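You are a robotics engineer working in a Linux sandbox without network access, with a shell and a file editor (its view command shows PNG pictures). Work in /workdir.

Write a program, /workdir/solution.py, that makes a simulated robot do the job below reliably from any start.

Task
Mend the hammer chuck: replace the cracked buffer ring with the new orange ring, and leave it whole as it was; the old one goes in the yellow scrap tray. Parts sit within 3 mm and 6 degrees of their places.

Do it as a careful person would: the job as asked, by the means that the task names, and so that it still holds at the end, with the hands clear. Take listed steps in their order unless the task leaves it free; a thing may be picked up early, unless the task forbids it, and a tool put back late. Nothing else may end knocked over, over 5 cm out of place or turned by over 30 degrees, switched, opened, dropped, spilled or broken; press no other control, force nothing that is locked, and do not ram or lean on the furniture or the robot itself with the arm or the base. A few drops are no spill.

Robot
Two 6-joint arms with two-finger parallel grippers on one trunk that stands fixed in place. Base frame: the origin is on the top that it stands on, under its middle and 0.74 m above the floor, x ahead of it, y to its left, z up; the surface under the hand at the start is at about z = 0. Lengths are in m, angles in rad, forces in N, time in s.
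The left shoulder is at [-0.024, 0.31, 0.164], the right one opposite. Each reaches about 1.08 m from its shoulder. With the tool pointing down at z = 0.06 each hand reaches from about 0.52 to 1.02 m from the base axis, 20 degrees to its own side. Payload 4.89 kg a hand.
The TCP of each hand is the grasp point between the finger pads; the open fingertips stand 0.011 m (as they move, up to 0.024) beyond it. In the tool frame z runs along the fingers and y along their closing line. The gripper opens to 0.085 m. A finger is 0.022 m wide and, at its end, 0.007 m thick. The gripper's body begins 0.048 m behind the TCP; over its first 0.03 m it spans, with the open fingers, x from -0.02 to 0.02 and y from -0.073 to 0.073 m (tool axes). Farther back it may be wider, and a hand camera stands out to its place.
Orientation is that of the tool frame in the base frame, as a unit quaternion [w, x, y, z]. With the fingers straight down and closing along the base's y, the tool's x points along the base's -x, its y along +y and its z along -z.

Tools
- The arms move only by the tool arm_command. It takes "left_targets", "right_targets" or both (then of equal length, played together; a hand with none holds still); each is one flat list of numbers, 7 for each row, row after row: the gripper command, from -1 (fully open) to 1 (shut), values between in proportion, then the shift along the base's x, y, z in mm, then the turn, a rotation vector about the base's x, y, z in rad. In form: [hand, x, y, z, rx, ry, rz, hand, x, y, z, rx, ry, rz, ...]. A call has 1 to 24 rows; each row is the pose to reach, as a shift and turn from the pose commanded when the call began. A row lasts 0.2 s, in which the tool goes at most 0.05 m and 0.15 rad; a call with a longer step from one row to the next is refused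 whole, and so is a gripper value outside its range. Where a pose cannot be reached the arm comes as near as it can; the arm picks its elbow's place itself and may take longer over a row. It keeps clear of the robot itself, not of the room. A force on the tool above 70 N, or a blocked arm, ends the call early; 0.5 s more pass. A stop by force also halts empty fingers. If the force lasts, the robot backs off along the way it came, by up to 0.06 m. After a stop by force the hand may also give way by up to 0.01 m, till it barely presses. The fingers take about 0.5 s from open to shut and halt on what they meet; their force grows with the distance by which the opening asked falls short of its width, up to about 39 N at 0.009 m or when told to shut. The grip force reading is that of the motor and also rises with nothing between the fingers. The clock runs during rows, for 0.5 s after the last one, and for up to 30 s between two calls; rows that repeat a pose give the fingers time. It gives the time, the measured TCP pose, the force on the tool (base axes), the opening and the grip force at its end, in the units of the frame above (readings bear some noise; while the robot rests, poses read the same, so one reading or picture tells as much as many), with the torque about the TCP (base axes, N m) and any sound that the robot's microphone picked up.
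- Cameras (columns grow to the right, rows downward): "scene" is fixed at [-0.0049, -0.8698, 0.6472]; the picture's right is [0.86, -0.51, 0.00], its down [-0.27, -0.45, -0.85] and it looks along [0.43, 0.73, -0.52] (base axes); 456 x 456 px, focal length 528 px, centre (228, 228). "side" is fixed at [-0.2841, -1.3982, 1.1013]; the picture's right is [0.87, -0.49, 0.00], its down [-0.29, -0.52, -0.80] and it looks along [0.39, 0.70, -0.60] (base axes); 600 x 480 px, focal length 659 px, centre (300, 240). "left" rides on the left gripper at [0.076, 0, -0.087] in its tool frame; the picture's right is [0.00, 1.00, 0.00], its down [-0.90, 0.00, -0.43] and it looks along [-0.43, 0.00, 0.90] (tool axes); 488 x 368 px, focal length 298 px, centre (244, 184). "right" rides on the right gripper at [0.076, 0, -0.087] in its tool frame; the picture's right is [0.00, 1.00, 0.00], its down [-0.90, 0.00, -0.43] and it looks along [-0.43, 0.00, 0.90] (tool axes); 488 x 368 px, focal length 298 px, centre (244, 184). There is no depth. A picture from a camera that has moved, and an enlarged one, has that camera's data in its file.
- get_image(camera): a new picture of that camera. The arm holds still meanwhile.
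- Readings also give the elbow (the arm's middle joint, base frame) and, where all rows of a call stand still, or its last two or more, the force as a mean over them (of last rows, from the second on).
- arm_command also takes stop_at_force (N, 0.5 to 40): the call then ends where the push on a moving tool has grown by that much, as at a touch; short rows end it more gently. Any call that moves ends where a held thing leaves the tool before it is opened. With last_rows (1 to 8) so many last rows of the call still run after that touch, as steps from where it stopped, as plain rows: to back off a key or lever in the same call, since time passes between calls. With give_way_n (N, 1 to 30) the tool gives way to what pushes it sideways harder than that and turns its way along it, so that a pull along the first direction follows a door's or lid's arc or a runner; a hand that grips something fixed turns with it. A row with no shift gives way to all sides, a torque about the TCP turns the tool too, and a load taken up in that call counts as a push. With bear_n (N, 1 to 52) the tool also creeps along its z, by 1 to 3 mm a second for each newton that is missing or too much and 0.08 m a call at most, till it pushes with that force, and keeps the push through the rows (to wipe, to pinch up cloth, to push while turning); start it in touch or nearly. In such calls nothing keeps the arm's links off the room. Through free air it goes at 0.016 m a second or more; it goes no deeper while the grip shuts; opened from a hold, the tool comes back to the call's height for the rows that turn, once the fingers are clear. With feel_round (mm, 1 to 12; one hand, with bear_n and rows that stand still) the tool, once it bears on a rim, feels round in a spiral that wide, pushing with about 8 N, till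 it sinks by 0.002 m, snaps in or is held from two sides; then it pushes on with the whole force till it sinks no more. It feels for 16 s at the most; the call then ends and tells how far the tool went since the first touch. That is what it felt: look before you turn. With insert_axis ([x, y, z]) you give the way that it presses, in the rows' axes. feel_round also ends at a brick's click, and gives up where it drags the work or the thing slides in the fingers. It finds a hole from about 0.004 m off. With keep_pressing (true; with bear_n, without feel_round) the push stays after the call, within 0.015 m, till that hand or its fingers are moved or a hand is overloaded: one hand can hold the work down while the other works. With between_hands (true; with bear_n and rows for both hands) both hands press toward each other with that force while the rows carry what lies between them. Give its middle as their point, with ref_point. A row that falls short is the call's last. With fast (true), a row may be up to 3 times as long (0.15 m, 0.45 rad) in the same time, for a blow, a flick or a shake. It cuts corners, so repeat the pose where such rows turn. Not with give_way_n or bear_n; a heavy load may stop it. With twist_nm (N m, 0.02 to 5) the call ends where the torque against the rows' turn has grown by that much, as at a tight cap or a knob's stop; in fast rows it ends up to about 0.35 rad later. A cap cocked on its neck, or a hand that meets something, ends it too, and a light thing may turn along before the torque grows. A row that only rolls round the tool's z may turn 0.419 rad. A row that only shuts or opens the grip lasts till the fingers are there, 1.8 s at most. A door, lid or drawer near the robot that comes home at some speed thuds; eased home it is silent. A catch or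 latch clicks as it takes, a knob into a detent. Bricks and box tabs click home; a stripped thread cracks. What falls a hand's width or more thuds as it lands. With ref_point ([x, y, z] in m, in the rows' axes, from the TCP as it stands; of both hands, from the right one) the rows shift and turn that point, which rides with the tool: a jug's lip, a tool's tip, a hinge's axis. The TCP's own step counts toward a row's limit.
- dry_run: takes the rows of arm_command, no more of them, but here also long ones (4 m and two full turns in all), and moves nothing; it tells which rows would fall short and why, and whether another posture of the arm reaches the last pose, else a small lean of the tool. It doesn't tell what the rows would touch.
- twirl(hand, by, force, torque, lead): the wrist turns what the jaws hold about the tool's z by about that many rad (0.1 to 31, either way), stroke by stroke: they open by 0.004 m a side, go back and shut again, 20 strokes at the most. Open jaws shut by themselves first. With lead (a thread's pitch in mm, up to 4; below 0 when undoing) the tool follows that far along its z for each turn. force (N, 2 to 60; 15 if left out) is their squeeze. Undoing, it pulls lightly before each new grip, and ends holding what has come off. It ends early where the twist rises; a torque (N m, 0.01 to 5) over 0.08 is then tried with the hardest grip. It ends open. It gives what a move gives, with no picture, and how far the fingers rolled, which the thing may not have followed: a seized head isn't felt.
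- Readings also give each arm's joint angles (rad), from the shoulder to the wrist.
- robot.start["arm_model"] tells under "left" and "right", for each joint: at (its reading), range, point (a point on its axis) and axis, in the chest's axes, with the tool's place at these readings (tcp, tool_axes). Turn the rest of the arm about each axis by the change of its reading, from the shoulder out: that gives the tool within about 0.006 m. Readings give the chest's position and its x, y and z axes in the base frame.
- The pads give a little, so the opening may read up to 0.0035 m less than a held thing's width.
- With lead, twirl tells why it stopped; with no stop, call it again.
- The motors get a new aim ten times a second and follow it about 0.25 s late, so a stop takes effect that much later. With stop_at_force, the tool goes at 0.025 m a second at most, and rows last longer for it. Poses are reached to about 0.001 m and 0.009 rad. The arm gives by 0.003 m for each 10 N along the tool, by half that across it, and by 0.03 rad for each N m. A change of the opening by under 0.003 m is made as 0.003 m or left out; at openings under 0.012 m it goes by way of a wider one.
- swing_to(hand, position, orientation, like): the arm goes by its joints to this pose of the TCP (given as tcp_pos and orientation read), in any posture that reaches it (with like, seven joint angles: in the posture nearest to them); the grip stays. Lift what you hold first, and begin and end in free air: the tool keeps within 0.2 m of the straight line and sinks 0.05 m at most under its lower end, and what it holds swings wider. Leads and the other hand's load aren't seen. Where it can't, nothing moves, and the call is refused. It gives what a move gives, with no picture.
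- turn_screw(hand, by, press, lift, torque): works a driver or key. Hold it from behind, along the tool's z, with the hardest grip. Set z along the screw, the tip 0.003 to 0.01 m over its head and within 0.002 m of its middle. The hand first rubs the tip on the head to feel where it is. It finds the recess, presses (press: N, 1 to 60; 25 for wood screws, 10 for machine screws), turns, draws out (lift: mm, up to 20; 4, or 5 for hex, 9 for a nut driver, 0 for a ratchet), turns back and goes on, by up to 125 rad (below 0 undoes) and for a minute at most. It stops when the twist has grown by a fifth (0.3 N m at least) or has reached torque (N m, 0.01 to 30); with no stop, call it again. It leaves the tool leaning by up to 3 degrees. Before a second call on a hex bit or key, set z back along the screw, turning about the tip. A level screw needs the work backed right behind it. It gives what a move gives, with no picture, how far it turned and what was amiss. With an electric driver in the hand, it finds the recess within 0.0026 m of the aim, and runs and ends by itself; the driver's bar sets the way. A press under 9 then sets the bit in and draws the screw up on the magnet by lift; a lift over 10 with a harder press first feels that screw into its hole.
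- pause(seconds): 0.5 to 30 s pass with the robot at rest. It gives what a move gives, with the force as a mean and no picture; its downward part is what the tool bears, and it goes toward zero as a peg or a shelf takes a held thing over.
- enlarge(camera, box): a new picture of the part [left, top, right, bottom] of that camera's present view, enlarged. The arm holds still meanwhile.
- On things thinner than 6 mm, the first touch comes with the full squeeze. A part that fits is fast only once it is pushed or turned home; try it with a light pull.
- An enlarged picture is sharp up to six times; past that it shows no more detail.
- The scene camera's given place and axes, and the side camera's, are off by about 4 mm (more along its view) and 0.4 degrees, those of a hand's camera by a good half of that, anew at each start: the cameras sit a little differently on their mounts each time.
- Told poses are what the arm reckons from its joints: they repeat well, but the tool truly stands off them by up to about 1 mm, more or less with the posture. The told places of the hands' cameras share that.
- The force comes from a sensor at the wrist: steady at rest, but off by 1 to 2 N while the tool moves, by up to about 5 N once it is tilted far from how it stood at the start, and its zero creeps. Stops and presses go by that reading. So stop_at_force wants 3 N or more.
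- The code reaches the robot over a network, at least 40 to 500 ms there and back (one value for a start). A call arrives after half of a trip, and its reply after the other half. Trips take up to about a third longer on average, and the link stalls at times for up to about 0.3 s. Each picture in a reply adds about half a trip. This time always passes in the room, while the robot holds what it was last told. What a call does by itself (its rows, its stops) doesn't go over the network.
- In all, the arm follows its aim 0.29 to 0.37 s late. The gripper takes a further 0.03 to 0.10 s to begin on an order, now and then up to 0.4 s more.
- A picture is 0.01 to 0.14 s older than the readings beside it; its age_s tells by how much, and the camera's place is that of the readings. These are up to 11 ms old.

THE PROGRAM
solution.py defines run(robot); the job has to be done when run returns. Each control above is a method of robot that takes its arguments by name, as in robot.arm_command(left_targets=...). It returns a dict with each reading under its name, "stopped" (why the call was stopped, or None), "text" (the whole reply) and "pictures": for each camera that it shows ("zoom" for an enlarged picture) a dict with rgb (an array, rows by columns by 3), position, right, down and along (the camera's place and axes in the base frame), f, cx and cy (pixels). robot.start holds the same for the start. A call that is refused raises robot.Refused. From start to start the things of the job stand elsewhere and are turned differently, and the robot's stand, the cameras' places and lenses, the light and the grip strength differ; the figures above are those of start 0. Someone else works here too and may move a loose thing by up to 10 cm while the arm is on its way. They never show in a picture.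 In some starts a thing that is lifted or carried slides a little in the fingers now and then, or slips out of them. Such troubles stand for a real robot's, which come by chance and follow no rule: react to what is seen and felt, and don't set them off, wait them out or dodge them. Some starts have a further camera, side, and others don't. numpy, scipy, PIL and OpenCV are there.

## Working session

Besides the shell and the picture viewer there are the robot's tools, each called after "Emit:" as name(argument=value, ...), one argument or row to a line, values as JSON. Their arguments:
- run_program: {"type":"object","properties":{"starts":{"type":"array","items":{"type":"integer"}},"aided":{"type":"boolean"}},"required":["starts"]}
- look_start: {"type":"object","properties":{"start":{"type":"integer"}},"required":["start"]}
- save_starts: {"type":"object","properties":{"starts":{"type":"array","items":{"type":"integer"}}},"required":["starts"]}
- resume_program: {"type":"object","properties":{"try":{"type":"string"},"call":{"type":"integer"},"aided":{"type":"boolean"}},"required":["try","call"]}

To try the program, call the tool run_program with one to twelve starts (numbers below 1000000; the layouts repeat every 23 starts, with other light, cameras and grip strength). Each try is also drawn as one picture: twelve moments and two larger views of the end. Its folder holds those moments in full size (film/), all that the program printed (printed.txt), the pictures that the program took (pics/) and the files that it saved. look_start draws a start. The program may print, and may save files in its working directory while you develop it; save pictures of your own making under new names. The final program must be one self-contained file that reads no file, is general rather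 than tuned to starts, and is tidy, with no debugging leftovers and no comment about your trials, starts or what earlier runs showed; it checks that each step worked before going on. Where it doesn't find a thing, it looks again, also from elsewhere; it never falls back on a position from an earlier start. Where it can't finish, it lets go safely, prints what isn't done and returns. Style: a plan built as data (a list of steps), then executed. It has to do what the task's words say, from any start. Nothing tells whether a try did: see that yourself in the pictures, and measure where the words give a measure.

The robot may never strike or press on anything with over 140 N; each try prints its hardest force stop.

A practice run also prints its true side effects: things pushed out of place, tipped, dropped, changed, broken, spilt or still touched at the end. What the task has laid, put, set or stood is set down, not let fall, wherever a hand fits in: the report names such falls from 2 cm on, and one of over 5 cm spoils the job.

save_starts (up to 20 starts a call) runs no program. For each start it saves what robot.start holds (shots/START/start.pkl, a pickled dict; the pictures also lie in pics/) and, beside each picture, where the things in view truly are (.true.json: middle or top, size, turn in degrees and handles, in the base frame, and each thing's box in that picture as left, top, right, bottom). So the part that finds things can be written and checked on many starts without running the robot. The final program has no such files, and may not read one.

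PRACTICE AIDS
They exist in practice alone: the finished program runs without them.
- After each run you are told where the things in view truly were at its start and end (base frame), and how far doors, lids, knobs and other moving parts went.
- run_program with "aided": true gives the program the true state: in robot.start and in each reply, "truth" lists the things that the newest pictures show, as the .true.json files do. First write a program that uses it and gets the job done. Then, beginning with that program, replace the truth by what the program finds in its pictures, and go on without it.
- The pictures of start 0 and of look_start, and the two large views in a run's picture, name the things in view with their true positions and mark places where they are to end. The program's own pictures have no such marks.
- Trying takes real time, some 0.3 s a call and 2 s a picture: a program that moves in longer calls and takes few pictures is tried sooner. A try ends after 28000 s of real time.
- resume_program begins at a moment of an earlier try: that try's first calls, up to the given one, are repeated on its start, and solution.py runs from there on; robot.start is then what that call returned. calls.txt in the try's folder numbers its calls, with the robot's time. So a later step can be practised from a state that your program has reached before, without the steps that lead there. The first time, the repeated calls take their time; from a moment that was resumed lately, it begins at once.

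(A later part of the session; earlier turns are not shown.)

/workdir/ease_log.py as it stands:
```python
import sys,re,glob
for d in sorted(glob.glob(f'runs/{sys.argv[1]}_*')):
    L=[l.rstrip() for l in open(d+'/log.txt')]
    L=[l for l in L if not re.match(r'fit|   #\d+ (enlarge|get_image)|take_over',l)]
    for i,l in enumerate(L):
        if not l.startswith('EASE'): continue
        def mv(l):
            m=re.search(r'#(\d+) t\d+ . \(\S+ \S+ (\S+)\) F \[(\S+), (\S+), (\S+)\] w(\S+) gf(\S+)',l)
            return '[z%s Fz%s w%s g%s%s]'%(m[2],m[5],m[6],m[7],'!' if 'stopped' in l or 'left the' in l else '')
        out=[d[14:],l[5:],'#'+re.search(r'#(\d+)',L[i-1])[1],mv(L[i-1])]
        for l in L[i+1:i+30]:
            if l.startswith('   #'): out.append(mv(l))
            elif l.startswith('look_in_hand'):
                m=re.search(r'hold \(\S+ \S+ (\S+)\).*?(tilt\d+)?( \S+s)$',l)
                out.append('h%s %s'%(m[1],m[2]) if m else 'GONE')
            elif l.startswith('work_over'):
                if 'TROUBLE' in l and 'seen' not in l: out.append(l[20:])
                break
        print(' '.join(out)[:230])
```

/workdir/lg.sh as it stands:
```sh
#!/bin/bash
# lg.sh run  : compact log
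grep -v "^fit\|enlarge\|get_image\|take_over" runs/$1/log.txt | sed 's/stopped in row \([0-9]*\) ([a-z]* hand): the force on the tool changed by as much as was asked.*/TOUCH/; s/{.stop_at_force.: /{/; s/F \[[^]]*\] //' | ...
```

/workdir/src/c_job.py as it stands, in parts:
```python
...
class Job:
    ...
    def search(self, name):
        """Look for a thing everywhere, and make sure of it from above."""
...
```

Emit:
run_program(
  starts=[88,90,98,99,103,105,106],
  aided=true,
)

```text
start 88: the program ran to its end; ended at 902 s after 606 calls; force stops 0; side effects: none; picture: runs/071_start88/film.png
truly, at the start (base frame, m): hammer nose barrel middle [0.305, -0.387, 0.064], turned -72.0 degrees; orange ring middle [0.42, -0.334, 0.007], turned 70.0 degrees; grey grip sleeve middle [0.305, -0.387, 0.083], turned -72.0 degrees; black dust cap middle [0.305, -0.387, 0.12], turned -72.0 degrees; scrap tray top [0.471, -0.52, 0.004], turned -90.0 degrees; yellow scrap tray middle [0.471, -0.52, 0.015], turned -90.0 degrees; hammer chuck leaflet middle [0.637, -0.402, 0.133], turned -88.0 degrees; upper drill shell middle [0.392, -0.032, 0.012], turned -90.0 degrees; drill battery middle [0.259, 0.015, 0.024], turned -90.0 degrees; grey terminal block middle [0.491, 0.065, 0.015], turned -90.0 degrees; green control board middle [0.491, 0.125, 0.016], turned -90.0 degrees; lower drill shell middle [0.337, 0.166, 0.018], turned -90.0 degrees; short bronze ring gear middle [0.416, -0.75, 0.007], turned -90.0 degrees; tall black ring gear middle [0.326, -0.75, 0.01], turned -90.0 degrees; blue capacitor middle [0.491, 0.18, 0.015], turned -90.0 degrees; gearbox end cover middle [0.503, -0.75, 0.008], turned -90.0 degrees
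truly, at the end (base frame, m): hammer nose barrel middle [0.304, -0.386, 0.064], turned -73.0 degrees; orange ring middle [0.304, -0.386, 0.069], turned -110.0 degrees; bronze stop ring middle [0.395, -0.234, 0.005], turned -72.0 degrees; grey grip sleeve middle [0.33, -0.52, 0.025], turned -72.0 degrees; black dust cap middle [0.306, -0.26, 0.012], turned -132.0 degrees; cracked buffer ring middle [0.471, -0.52, 0.011], turned -115.0 degrees; scrap tray top [0.471, -0.52, 0.004], turned -90.0 degrees; drill motor middle [0.494, 0.26, 0.018], turned -90.0 degrees; cordless drill leaflet middle [0.637, 0.195, 0.133], turned -90.0 degrees; blue capacitor middle [0.491, 0.18, 0.015], turned -90.0 degrees; lower drill shell middle [0.337, 0.166, 0.018], turned -90.0 degrees; green control board middle [0.491, 0.125, 0.016], turned -90.0 degrees; yellow scrap tray middle [0.471, -0.52, 0.015], turned -90.0 degrees; grey terminal block middle [0.491, 0.065, 0.015], turned -90.0 degrees; trigger switch middle [0.251, 0.388, 0.016], turned -90.0 degrees; hammer chuck leaflet middle [0.637, -0.402, 0.133], turned -88.0 degrees
c 0
on
c 1
on
orange ring: the fingers are empty
orange ring: neither hand can get to it
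orange ring: the left hand finds no way to the orange ring
orange ring: neither hand can get to it
orange ring: neither hand can get to it
c 2
on
c 3
on
c 4
on
c 5
on

start 90: the program ran to its end; ended at 821 s after 528 calls; force stops 0; side effects: none; picture: runs/071_start90/film.png
truly, at the start (base frame, m): hammer nose barrel middle [0.334, -0.184, 0.064], turned -137.0 degrees; orange ring middle [0.258, -0.422, 0.007], turned -131.0 degrees; grey grip sleeve middle [0.334, -0.184, 0.083], turned -137.0 degrees; black dust cap middle [0.334, -0.184, 0.12], turned -137.0 degrees; scrap tray top [0.375, -0.337, 0.004], turned 12.0 degrees; short bronze ring gear middle [0.416, -0.6, 0.007], turned -90.0 degrees; hammer chuck leaflet middle [0.578, -0.189, 0.133], turned -92.0 degrees; tall black ring gear middle [0.326, -0.6, 0.01], turned -90.0 degrees; gearbox end cover middle [0.503, -0.6, 0.008], turned -90.0 degrees; gearbox housing middle [0.336, -0.72, 0.038], turned -90.0 degrees; yellow scrap tray middle [0.375, -0.337, 0.015], turned 12.0 degrees; large ball bearing middle [0.426, -0.73, 0.005], turned -90.0 degrees; upper drill shell middle [0.392, 0.118, 0.012], turned -90.0 degrees; grey terminal block middle [0.491, 0.215, 0.015], turned -90.0 degrees; green control board middle [0.491, 0.275, 0.016], turned -90.0 degrees
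truly, at the end (base frame, m): hammer nose barrel middle [0.333, -0.183, 0.064], turned -137.0 degrees; orange ring middle [0.334, -0.183, 0.069], turned -23.0 degrees; bronze stop ring middle [0.23, -0.106, 0.005], turned -137.0 degrees; grey grip sleeve middle [0.221, -0.256, 0.025], turned -137.0 degrees; black dust cap middle [0.324, -0.057, 0.012], turned -167.0 degrees; cracked buffer ring middle [0.369, -0.334, 0.011], turned 100.0 degrees; scrap tray top [0.375, -0.337, 0.004], turned 12.0 degrees; hammer chuck leaflet middle [0.578, -0.189, 0.133], turned -92.0 degrees; yellow scrap tray middle [0.375, -0.337, 0.015], turned 12.0 degrees; upper drill shell middle [0.392, 0.118, 0.012], turned -90.0 degrees
c 0
on
c 1
on
orange ring: it slipped out of the fingers
c 2
on
c 3
on
c 4
on
c 5
on

start 98: the program ran to its end; ended at 851 s after 560 calls; force stops 0; side effects: none; picture: runs/071_start98/film.png
truly, at the start (base frame, m): hammer nose barrel middle [0.401, -0.134, 0.064], turned -124.0 degrees; orange ring middle [0.191, -0.266, 0.007], turned 131.0 degrees; grey grip sleeve middle [0.401, -0.134, 0.083], turned -124.0 degrees; black dust cap middle [0.401, -0.134, 0.12], turned -124.0 degrees; scrap tray top [0.405, -0.319, 0.004], turned -132.0 degrees; upper drill shell middle [0.392, 0.118, 0.012], turned -90.0 degrees; hammer chuck leaflet middle [0.612, -0.22, 0.133], turned -87.0 degrees; short bronze ring gear middle [0.416, -0.6, 0.007], turned -90.0 degrees; yellow scrap tray middle [0.405, -0.319, 0.015], turned -132.0 degrees; grey terminal block middle [0.491, 0.215, 0.015], turned -90.0 degrees; tall black ring gear middle [0.326, -0.6, 0.01], turned -90.0 degrees; gearbox end cover middle [0.503, -0.6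, 0.008], turned -90.0 degrees; green control board middle [0.491, 0.275, 0.016], turned -90.0 degrees; cordless drill leaflet middle [0.637, 0.345, 0.133], turned -90.0 degrees; gearbox housing middle [0.336, -0.72, 0.038], turned -90.0 degrees; large ball bearing middle [0.426, -0.73, 0.005], turned -90.0 degrees
truly, at the end (base frame, m): hammer nose barrel middle [0.4, -0.133, 0.064], turned -124.0 degrees; orange ring middle [0.4, -0.133, 0.069], turned 126.0 degrees; bronze stop ring middle [0.334, -0.021, 0.005], turned -124.0 degrees; grey grip sleeve middle [0.291, -0.21, 0.025], turned -127.0 degrees; black dust cap middle [0.279, -0.096, 0.012], turned -139.0 degrees; cracked buffer ring middle [0.405, -0.318, 0.011], turned -118.0 degrees; scrap tray top [0.405, -0.319, 0.004], turned -132.0 degrees; hammer chuck leaflet middle [0.612, -0.22, 0.133], turned -87.0 degrees; yellow scrap tray middle [0.405, -0.319, 0.015], turned -132.0 degrees; upper drill shell middle [0.392, 0.118, 0.012], turned -90.0 degrees
cracked ring: the fingers are empty
c 0
on
c 1
on
c 2
on
c 3
on
c 4
on
c 5
on

start 99: the program ran to its end; ended at 770 s after 575 calls; force stops 0; side effects: none; picture: runs/071_start99/film.png
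truly, at the start (base frame, m): hammer nose barrel middle [0.222, -0.178, 0.064], turned -95.0 degrees; orange ring middle [0.336, -0.209, 0.007], turned 109.0 degrees; grey grip sleeve middle [0.222, -0.178, 0.083], turned -95.0 degrees; black dust cap middle [0.222, -0.178, 0.12], turned -95.0 degrees; scrap tray top [0.277, -0.381, 0.004], turned 156.0 degrees; mixer gearbox leaflet middle [0.548, -0.845, 0.133], turned -90.0 degrees; hammer chuck leaflet middle [0.545, -0.22, 0.133], turned -91.0 degrees; gearbox end cover middle [0.403, -0.6, 0.008], turned -90.0 degrees; short bronze ring gear middle [0.316, -0.6, 0.007], turned -90.0 degrees; large ball bearing middle [0.326, -0.73, 0.005], turned -90.0 degrees; gearbox housing middle [0.236, -0.72, 0.038], turned -90.0 degrees; upper drill shell middle [0.292, 0.118, 0.012], turned -90.0 degrees
truly, at the end (base frame, m): hammer nose barrel middle [0.223, -0.179, 0.064], turned -96.0 degrees; orange ring middle [0.222, -0.179, 0.069], turned -83.0 degrees; bronze stop ring middle [0.104, -0.125, 0.005], turned -98.0 degrees; grey grip sleeve middle [0.214, -0.044, 0.025], turned -96.0 degrees; black dust cap middle [0.105, -0.224, 0.012], turned -110.0 degrees; cracked buffer ring middle [0.277, -0.382, 0.011], turned -47.0 degrees; scrap tray top [0.277, -0.381, 0.004], turned 156.0 degrees; yellow scrap tray middle [0.277, -0.381, 0.015], turned 156.0 degrees; hammer chuck leaflet middle [0.545, -0.22, 0.133], turned -91.0 degrees; upper drill shell middle [0.292, 0.118, 0.012], turned -90.0 degrees
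stop ring: it slipped out of the fingers
c 0
orange ring: it is not seen between the fingers
on
c 1
on
orange ring: it slipped out of the fingers
c 2
on
c 3
on
c 4
orange ring: it is not seen between the fingers
on
orange ring: it slipped out of the fingers
c 5
orange ring: it is not seen between the fingers
on

start 103: the program ran to its end; ended at 903 s after 591 calls; force stops 0; side effects: none; picture: runs/071_start103/film.png
truly, at the start (base frame, m): hammer nose barrel middle [0.299, -0.196, 0.064], turned -88.0 degrees; orange ring middle [0.446, -0.367, 0.007], turned -72.0 degrees; grey grip sleeve middle [0.299, -0.196, 0.083], turned -88.0 degrees; black dust cap middle [0.299, -0.196, 0.12], turned -88.0 degrees; scrap tray top [0.447, -0.256, 0.004], turned 156.0 degrees; short bronze ring gear middle [0.416, -0.6, 0.007], turned -90.0 degrees; gearbox end cover middle [0.503, -0.6, 0.008], turned -90.0 degrees; tall black ring gear middle [0.326, -0.6, 0.01], turned -90.0 degrees; large ball bearing middle [0.426, -0.73, 0.005], turned -90.0 degrees; gearbox housing middle [0.336, -0.72, 0.038], turned -90.0 degrees; upper drill shell middle [0.392, 0.118, 0.012], turned -90.0 degrees; mixer gearbox leaflet middle [0.648, -0.845, 0.133], turned -90.0 degrees; hammer chuck leaflet middle [0.635, -0.216, 0.133], turned -90.0 degrees; yellow scrap tray middle [0.447, -0.256, 0.015], turned 156.0 degrees; drill battery middle [0.259, 0.165, 0.024], turned -90.0 degrees
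truly, at the end (base frame, m): hammer nose barrel middle [0.299, -0.196, 0.064], turned -88.0 degrees; orange ring middle [0.299, -0.196, 0.069], turned -52.0 degrees; bronze stop ring middle [0.405, -0.12, 0.005], turned -88.0 degrees; grey grip sleeve middle [0.325, -0.064, 0.025], turned -73.0 degrees; black dust cap middle [0.186, -0.14, 0.012], turned -133.0 degrees; cracked buffer ring middle [0.444, -0.254, 0.011], turned -138.0 degrees; scrap tray top [0.447, -0.256, 0.004], turned 156.0 degrees; green control board middle [0.491, 0.275, 0.016], turned -90.0 degrees; grey terminal block middle [0.491, 0.215, 0.015], turned -90.0 degrees; lower drill shell middle [0.337, 0.316, 0.018], turned -90.0 degrees; yellow scrap tray middle [0.447, -0.256, 0.015], turned 156.0 degrees; cordless drill leaflet middle [0.637, 0.345, 0.133], turned -90.0 degrees; blue capacitor middle [0.491, 0.33, 0.015], turned -90.0 degrees; upper drill shell middle [0.392, 0.118, 0.012], turned -90.0 degrees; drill battery middle [0.259, 0.165, 0.024], turned -90.0 degrees; drill motor middle [0.494, 0.41, 0.018], turned -90.0 degrees
c 0
on
orange ring: the fingers are empty
c 1
orange ring: it is no longer under the hand
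orange ring: it sits badly in the fingers
on
c 2
on
c 3
on
c 4
orange ring: it is not seen between the fingers
on
c 5
on

start 105: the program ran to its end; ended at 922 s after 621 calls; force stops 0; side effects: none; picture: runs/071_start105/film.png
truly, at the start (base frame, m): hammer nose barrel middle [0.377, -0.146, 0.064], turned -107.0 degrees; orange ring middle [0.199, -0.407, 0.007], turned -154.0 degrees; grey grip sleeve middle [0.377, -0.146, 0.083], turned -107.0 degrees; black dust cap middle [0.377, -0.146, 0.12], turned -107.0 degrees; scrap tray top [0.375, -0.33, 0.004], turned 31.0 degrees; tall black ring gear middle [0.326, -0.6, 0.01], turned -90.0 degrees; short bronze ring gear middle [0.416, -0.6, 0.007], turned -90.0 degrees; upper drill shell middle [0.392, 0.118, 0.012], turned -90.0 degrees; gearbox housing middle [0.336, -0.72, 0.038], turned -90.0 degrees; gearbox end cover middle [0.503, -0.6, 0.008], turned -90.0 degrees; hammer chuck leaflet middle [0.598, -0.246, 0.133], turned -85.0 degrees; large ball bearing middle [0.426, -0.73, 0.005], turned -90.0 degrees; yellow scrap tray middle [0.375, -0.33, 0.015], turned 31.0 degrees; drill battery middle [0.259, 0.165, 0.024], turned -90.0 degrees
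truly, at the end (base frame, m): hammer nose barrel middle [0.378, -0.146, 0.064], turned -107.0 degrees; orange ring middle [0.378, -0.146, 0.069], turned -174.0 degrees; bronze stop ring middle [0.279, -0.061, 0.005], turned -107.0 degrees; grey grip sleeve middle [0.244, -0.161, 0.025], turned -107.0 degrees; black dust cap middle [0.399, -0.02, 0.012], turned -152.0 degrees; cracked buffer ring middle [0.375, -0.329, 0.011], turned 164.0 degrees; scrap tray top [0.375, -0.33, 0.004], turned 31.0 degrees; hammer chuck leaflet middle [0.6, -0.246, 0.133], turned -85.0 degrees; yellow scrap tray middle [0.375, -0.33, 0.015], turned 31.0 degrees; upper drill shell middle [0.392, 0.118, 0.012], turned -90.0 degrees
c 0
orange ring: it sits badly in the fingers
on
orange ring: the fingers are empty
c 1
on
c 2
on
c 3
orange ring: it is not seen between the fingers
on
c 4
on
orange ring: the fingers are empty
orange ring: the fingers are empty
c 5
orange ring: the fingers met something on the way down
orange ring: the fingers met something on the way down
on

start 106: the program ran to its end; ended at 884 s after 552 calls; force stops 0; side effects: th buffer on the floor; picture: runs/071_start106/film.png
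truly, at the start (base frame, m): hammer nose barrel middle [0.401, -0.287, 0.064], turned -151.0 degrees; orange ring middle [0.352, -0.454, 0.007], turned 36.0 degrees; grey grip sleeve middle [0.401, -0.287, 0.083], turned -151.0 degrees; black dust cap middle [0.401, -0.287, 0.12], turned -151.0 degrees; scrap tray top [0.471, -0.47, 0.004], turned -90.0 degrees; yellow scrap tray middle [0.471, -0.47, 0.015], turned -90.0 degrees; short bronze ring gear middle [0.416, -0.7, 0.007], turned -90.0 degrees; gearbox end cover middle [0.503, -0.7, 0.008], turned -90.0 degrees; tall black ring gear middle [0.326, -0.7, 0.01], turned -90.0 degrees; upper drill shell middle [0.392, 0.018, 0.012], turned -90.0 degrees; drill battery middle [0.259, 0.065, 0.024], turned -90.0 degrees; grey terminal block middle [0.491, 0.115, 0.015], turned -90.0 degrees; gearbox housing middle [0.336, -0.82, 0.038], turned -90.0 degrees; large ball bearing middle [0.426, -0.83, 0.005], turned -90.0 degrees; hammer chuck leaflet middle [0.635, -0.259, 0.133], turned -91.0 degrees; green control board middle [0.491, 0.175, 0.016], turned -90.0 degrees
truly, at the end (base frame, m): hammer nose barrel middle [0.401, -0.287, 0.064], turned -151.0 degrees; bronze stop ring middle [0.475, -0.194, 0.005], turned 104.0 degrees; grey grip sleeve middle [0.3, -0.2, 0.025], turned 179.0 degrees; black dust cap middle [0.4, -0.161, 0.012], turned -151.0 degrees; cracked buffer ring middle [0.47, -0.47, 0.011], turned -152.0 degrees; scrap tray top [0.471, -0.47, 0.004], turned -90.0 degrees; cordless drill leaflet middle [0.637, 0.245, 0.133], turned -90.0 degrees; blue capacitor middle [0.491, 0.23, 0.015], turned -90.0 degrees; lower drill shell middle [0.337, 0.216, 0.018], turned -90.0 degrees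; drill motor middle [0.494, 0.31, 0.018], turned -90.0 degrees; green control board middle [0.491, 0.175, 0.016], turned -90.0 degrees; grey terminal block middle [0.491, 0.115, 0.015], turned -90.0 degrees; drill battery middle [0.259, 0.065, 0.024], turned -90.0 degrees; upper drill shell middle [0.392, 0.018, 0.012], turned -90.0 degrees; trigger switch middle [0.251, 0.438, 0.016], turned -90.0 degrees
c 0
on
c 1
on
orange ring: the fingers are empty
orange ring: the orange ring is nowhere to be seen
orange ring: the orange ring is nowhere to be seen
orange ring: the orange ring is nowhere to be seen
orange ring: the orange ring is nowhere to be seen
ot be brought to the {goal}")
<run_path>.Trouble: the orange ring could not be brought to the bench
```

```bash
cd /workdir && cp final_v4.py solution.py && python3 ease_log.py 071 | sed -E 's/Fz[-0-9.]+ //g; s/tilt/t/g; s/\[z[0-9.]+ /[/g; s/#[0-9]+ //' | sort -k2,2 -s | cut -c1-150
```

```text
103 45.6 [w42.9 g2.5] [w46.1 g1.0] h18.8 t2 [w47.6 g4.5] h17.7 t8 [w47.6 g4.2] h17.8 t1 [w47.6 g4.4] h18.0 t1
103 45.6 [w42.9 g2.5] [w45.5 g0.8] h16.2 t5 [w46.7 g1.9] h14.6 t9 [w47.6 g4.2] h15.8 t1 [w47.6 g4.2] h15.5 t1
103 45.6 [w42.3 g3.1] [w46.7 g1.3] h21.9 t7 [w47.3 g2.4] h23.8 t9
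105 45.6 [w42.9 g2.7] [w46.0 g0.4] h17.0 t4 [w47.3 g3.3] h16.8 t3 [w47.6 g4.2] h17.2 t3 [w47.6 g4.8] h16.9 t3
105 45.6 [w42.9 g2.9] [w46.0 g0.9] h17.6 t1 [w47.3 g2.7] h17.1 t7 [w47.6 g5.3] h15.9 t3 [w47.6 g4.8] h15.8 t3
105 45.6 [w42.9 g1.8] [w46.0 g0.7] h17.7 t0 [w46.0 g0.3] h17.7 t1 [w47.6 g3.6] h17.5 t1
106 45.6 [w42.5 g2.6] [w46.4 g0.9] h19.3 t3 [w47.6 g8.4] h19.1 t3 [w47.6 g8.5] h19.3 t3
88 45.6 [w42.3 g3.1] [w46.5 g0.9] h19.8 t4 [w47.6 g8.9] h19.9 t3 [w47.6 g9.0] h19.9 t3
88 45.6 [w42.3 g2.9] [w46.5 g0.7] h17.2 t177 [w45.9 g1.2!] h14.3 t177 [w47.6 g6.6] h13.9 t178 [w47.6 g6.7] h14.3 t178
88 45.6 [w42.0 g2.6] [w46.5 g0.6] h21.3 t173 [w46.8 g3.0] h18.7 t171 [w48.4 g11.1] h15.8 t173 [w47.9 g10.2] h16.2 t175
90 45.6 [w42.4 g2.7] [w46.8 g0.7] h20.8 t4 [w47.6 g4.7] h24.7 t3
90 45.6 [w42.8 g2.1] [w46.0 g0.5] h18.4 t177 [w46.8 g3.2] h13.4 t178 [w47.6 g2.9] h13.6 t172 [w47.6 g1.9] h14.2 t179 [w47.6 g2.8] 
90 45.6 [w43.2 g4.1] [w46.4 g0.8] h19.2 t175 [w47.6 g2.6] h20.3 t177 [w47.6 g2.9] h19.7 t177
98 45.6 [w43.2 g2.5] [w46.5 g0.7] h18.5 t4 [w47.5 g3.1] h17.7 t4 [w47.5 g4.0] h17.5 t1 [w47.5 g2.8] h17.5 t0
98 45.6 [w43.2 g2.3] [w46.5 g0.9] h18.7 t3 [w47.5 g3.5] h19.0 t2 [w47.5 g3.0] h19.1 t2
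98 45.6 [w42.9 g2.8] [w45.9 g1.1] h17.4 t3 [w47.5 g3.3] h18.2 t3 [w47.5 g2.9] h18.0 t3 [w47.5 g3.5] h18.0 t3
99 45.6 [w42.5 g2.6] [w46.5 g0.4] h18.0 t3 [w54.8 g0.1!] GONE
99 45.6 [w42.5 g2.8] [w46.5 g0.6] h20.8 t178 [w46.0 g1.0!] h16.8 t178 [w45.5 g0.8] h13.3 t178 [w47.3 g3.7] h13.1 t178 [w47.5 g4.9] h
99 45.6 [w42.5 g3.3] [w46.5 g0.6] h20.2 t177 [w44.7 g0.0!] GONE
103 46.2 [w42.9 g2.5] [w47.6 g2.7] h23.3 t3 [w48.1 g2.2] h23.8 t3
103 46.2 [w42.3 g3.4] [w46.7 g0.9] h20.0 t5 [w47.6 g3.3] h21.8 t1
103 46.2 [w42.9 g2.8] [w46.7 g0.9] h19.0 t5 [w47.6 g2.8] h23.1 t2
105 46.2 [w43.2 g2.6] [w47.3 g0.9] h24.5 t10 [w48.4 g3.3] h20.8 t9 [w48.4 g3.4] h22.2 t5
105 46.2 [w42.9 g2.7] [w46.3 g0.0] GONE
105 46.2 [w42.9 g2.5] [w46.8 g0.2] h19.5 t3 [w47.6 g3.0] h17.8 t11 [w47.6 g2.9] h17.7 t2 [w47.6 g3.5] h17.3 t2
106 46.2 [w42.1 g2.9] [w46.4 g0.5] h22.3 t3 [w47.6 g5.3] h21.2 t6 [w47.6 g5.3] h21.6 t3
88 46.2 [w42.0 g2.6] [w46.5 g0.8] h17.8 t5 [w46.5 g1.3] h12.9 t7 [w47.3 g4.1] h10.6 t15 [w47.3 g4.4] h10.6 t6 [w47.3 g4.1] h10.6 ti
88 46.2 [w42.3 g2.6] [w46.5 g1.1] h18.2 t176 [w47.3 g3.5] h14.7 t174 [w47.6 g4.4] h14.2 t176 [w47.6 g4.7] h13.8 t180 [w47.3 g4.4] h13
88 46.2 [w42.3 g2.8] [w46.5 g0.6] h17.7 t172 [w46.5 g1.2] h13.4 t171 [w47.3 g3.0] h12.2 t172 [w47.3 g3.8] h11.2 t177 [w47.3 g3.7] 
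90 46.2 [w42.4 g3.5] [w46.8 g0.0] h18.2 t8 [w47.6 g2.0] h17.7 t6 [w47.6 g1.6] h17.3 t3 [w47.6 g1.2] h17.3 t3
90 46.2 [w42.8 g2.5] [w46.8 g0.3] h18.8 t176 [w47.6 g2.0] h14.1 t179 [w47.6 g1.0] h13.9 t180 [w47.6 g2.0] h14.0 t180
90 46.2 [w42.4 g2.6] [w47.6 g2.1] h20.2 t172 [w47.6 g2.1] h21.2 t177 [w47.6 g2.3] h21.3 t177
98 46.2 [w42.9 g2.4] [w46.9 g0.3] h19.6 t3 [w47.5 g1.6] h21.2 t2 [w47.5 g1.9] h21.1 t2
98 46.2 [w43.2 g3.2] [w47.2 g0.7] h18.6 t8 [w47.9 g2.7] h20.5 t2 [w47.9 g2.7] h20.6 t2
98 46.2 [w42.9 g2.5] [w47.5 g2.2] h20.8 t6 [w47.5 g1.6] h20.9 t1 [w47.5 g1.9] h20.9 t1
99 46.2 [w42.5 g2.4] [w46.7 g0.5] h20.0 t4 [w47.5 g3.0] h16.3 t1 [w47.5 g2.5] h16.0 t2 [w47.5 g2.1] h16.5 t0
99 46.2 [w42.5 g3.2] [w46.5 g0.4] h19.6 t177 [w47.5 g3.2] h18.9 t176 [w47.5 g3.0] h19.3 t176
99 46.2 [w42.0 g2.9] [w47.5 g0.6] h20.7 t164 [w47.5 g3.8] h20.7 t172 [w47.5 g4.1] h20.0 t179
```

```bash
cd /workdir && cat > draw_log.py <<'E'
import sys,re,glob
import numpy as np
rows=[]
for d in sorted(glob.glob('runs/*/log.txt')):
    n=int(d[5:8])
    if n<40: continue
    L=[l.rstrip() for l in open(d)]
    L=[l for l in L if not re.match(r'fit|   #\d+ (enlarge|get_image)|take_over',l)]
    for i,l in enumerate(L):
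        if not l.startswith('pick') or 'ring' not in l or 'stop' in l: continue
        name='cracked' if 'cracked' in l else 'orange'
        ms=[re.search(r'#(\d+) t\d+ . \(\S+ \S+ (\S+)\) F \[(\S+), (\S+), (\S+)\] w(\S+) gf(\S+)',x) for x in L[max(0,i-9):i] if x.startswith('   #')]
        ms=[m for m in ms if m]
        if not any(78<float(m[2])<90 and 44<float(m[6])<50 for m in ms): continue
        if 'TROUBLE' in l:
            nxt=[x for x in L[i:i+40] if x.startswith('spot') and name in x and 'True' in x][:1]
            rows.append((name,'BAD',d[5:-8],l.split('TROUBLE')[1][-14:],' | '.join('z%s w%s g%s'%(m[2],m[6],m[7]) for m in ms[-3:]),nxt and re.search(r'True (\(.*?\))',nxt[0])[1]))
        else:
            m=re.search(r'hold \(\S+ \S+ (\S+)\) lean (\S+)',L[i-1])
            if m: rows.append((name,'ok',float(m[1]),float(m[2]),float(ms[-2][6]),float(ms[-2][7])))
for name in('cracked','orange'):
    ok=np.array([r[2:] for r in rows if r[0]==name and r[1]=='ok'])
    print(name,len(ok),'hold z pct',np.percentile(ok[:,0],[5,25,50,75,90,97]).round(1),'|lean|',np.percentile(np.minimum(abs(ok[:,1]),180-abs(ok[:,1])),[50,75,90,97]).round(1))
    bad=[r for r in rows if r[0]==name and r[1]=='BAD']
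    print(len(bad),'bad')
    for r in bad:
        if name=='cracked' or r[2][:3]=='071': print('  ',*r[2:])
E
python3 draw_log.py
```

```text
cracked 56 hold z pct [22.  23.3 25.9 28.  30.1 32.5] |lean| [1.5 3.6 5.2 7.7]
4 bad
   053_start29 gers are empty z81.9 w47.6 g1.4 | z189.7 w46.8 g0.1 | z189.6 w0.0 g16.0 (402.5 -134.2 115.3)
   059_start2301 gers are empty z189.2 w46.7 g0.0 | z190.2 w46.7 g0.0 | z190.2 w0.0 g21.6 (206.5 -333.6 69.0)
   069_start98 gers are empty z80.9 w47.5 g1.9 | z190.0 w47.5 g1.3 | z189.7 w0.0 g16.3 (160.9 -89.5 7.0)
   071_start98 gers are empty z81.5 w47.5 g1.8 | z189.8 w47.2 g0.0 | z189.8 w0.0 g18.1 (399.6 -132.9 97.8)
orange 76 hold z pct [27.5 28.7 30.  31.6 33.5 34.9] |lean| [0.9 3.  5.3 6.8]
28 bad
   071_start103 gers are empty z84.9 w47.6 g0.4 | z190.0 w47.6 g0.1 | z189.9 w0.0 g18.7 (299.3 -196.4 69.0)
   071_start105 gers are empty z85.9 w47.6 g0.8 | z189.6 w47.6 g0.0 | z189.5 w0.0 g20.9 (378.6 -146.0 82.9)
   071_start105 gers are empty z189.7 w47.3 g0.2 | z190.5 w47.3 g0.0 | z190.4 w0.0 g22.9 (379.1 -146.0 94.8)
   071_start106 gers are empty z190.0 w47.2 g1.0 | z189.9 w47.2 g1.2 | z189.6 w0.0 g28.2 []
   071_start88 gers are empty z189.3 w47.6 g1.0 | z190.2 w47.3 g0.4 | z190.1 w0.0 g32.6 (276.6 -438.8 14.1)
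```

```bash
cd /workdir && for s in 99 103; do ./lg.sh 071_start$s 130 | grep -n -B9 -A3 "look_in_hand.*not seen" | grep -v "^--" | sed -E 's/^[0-9]+[-:]//; s/ERR\([^)]*\)//' | tail -13; echo; done
```

```text
   #512 t694 l (351.0 -206.5 189.7) w63.3 gf0.1   
spot ['orange ring'] True (350.6 -206.3 7.0) az1.00  tilt179 1 0.1s
   #515 t700 l (350.5 -206.8 73.9) w63.3 gf0.1 {7}  
spot ['orange ring'] True (350.5 -206.1 7.0) az1.00  tilt179 1 0.2s
   #518 t701 l (350.1 -206.0 74.1) w63.3 gf0.0   
   #519 t706 l (350.6 -206.1 22.9) w63.3 gf0.1 {7}  
   #520 t707 l (350.6 -206.1 22.9) w41.3 gf0.0   
   #521 t711 l (350.4 -206.0 189.9) w41.3 gf0.1   
   #522 t712 l (350.8 -206.3 189.9) w41.3 gf0.0   
look_in_hand [] TROUBLE it is not seen between the fingers
pick ['orange ring'] TROUBLE it is not seen between the fingers
   #526 t714 l (350.8 -206.2 190.0) w0.0 gf13.8   
   #527 t716 l (350.7 -206.2 190.0) w60.7 gf0.0   

   #511 t778 r (299.1 -196.2 189.5) w60.3 gf0.1   
choose ['orange ring'] (299.7 -196.3 139.9) yaw -0.48 tilt (0.0 -0.0 0.0) 0.1s
   #513 t782 r (299.5 -196.8 190.5) w63.2 gf0.1   
spot_on_spindle ['orange ring'] True (300.0 -196.5 123.9) az0.99  tilt8 1 0.4s
   #516 t784 r (300.4 -195.9 190.1) w63.2 gf0.1   
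   #517 t788 r (299.3 -197.3 141.1) w63.2 gf0.1 {7}  
   #518 t790 r (299.9 -196.5 141.0) w47.6 gf0.5   
   #519 t794 r (299.4 -196.9 189.8) w47.3 gf0.0 {8}  
   #520 t795 r (299.4 -196.9 189.7) w41.2 gf0.0   
look_in_hand [] TROUBLE it is not seen between the fingers
pick ['orange ring'] TROUBLE it is not seen between the fingers
   #524 t798 r (299.4 -196.9 189.7) w0.0 gf14.1   
   #525 t800 r (299.4 -196.9 189.7) w60.0 gf0.1   
```

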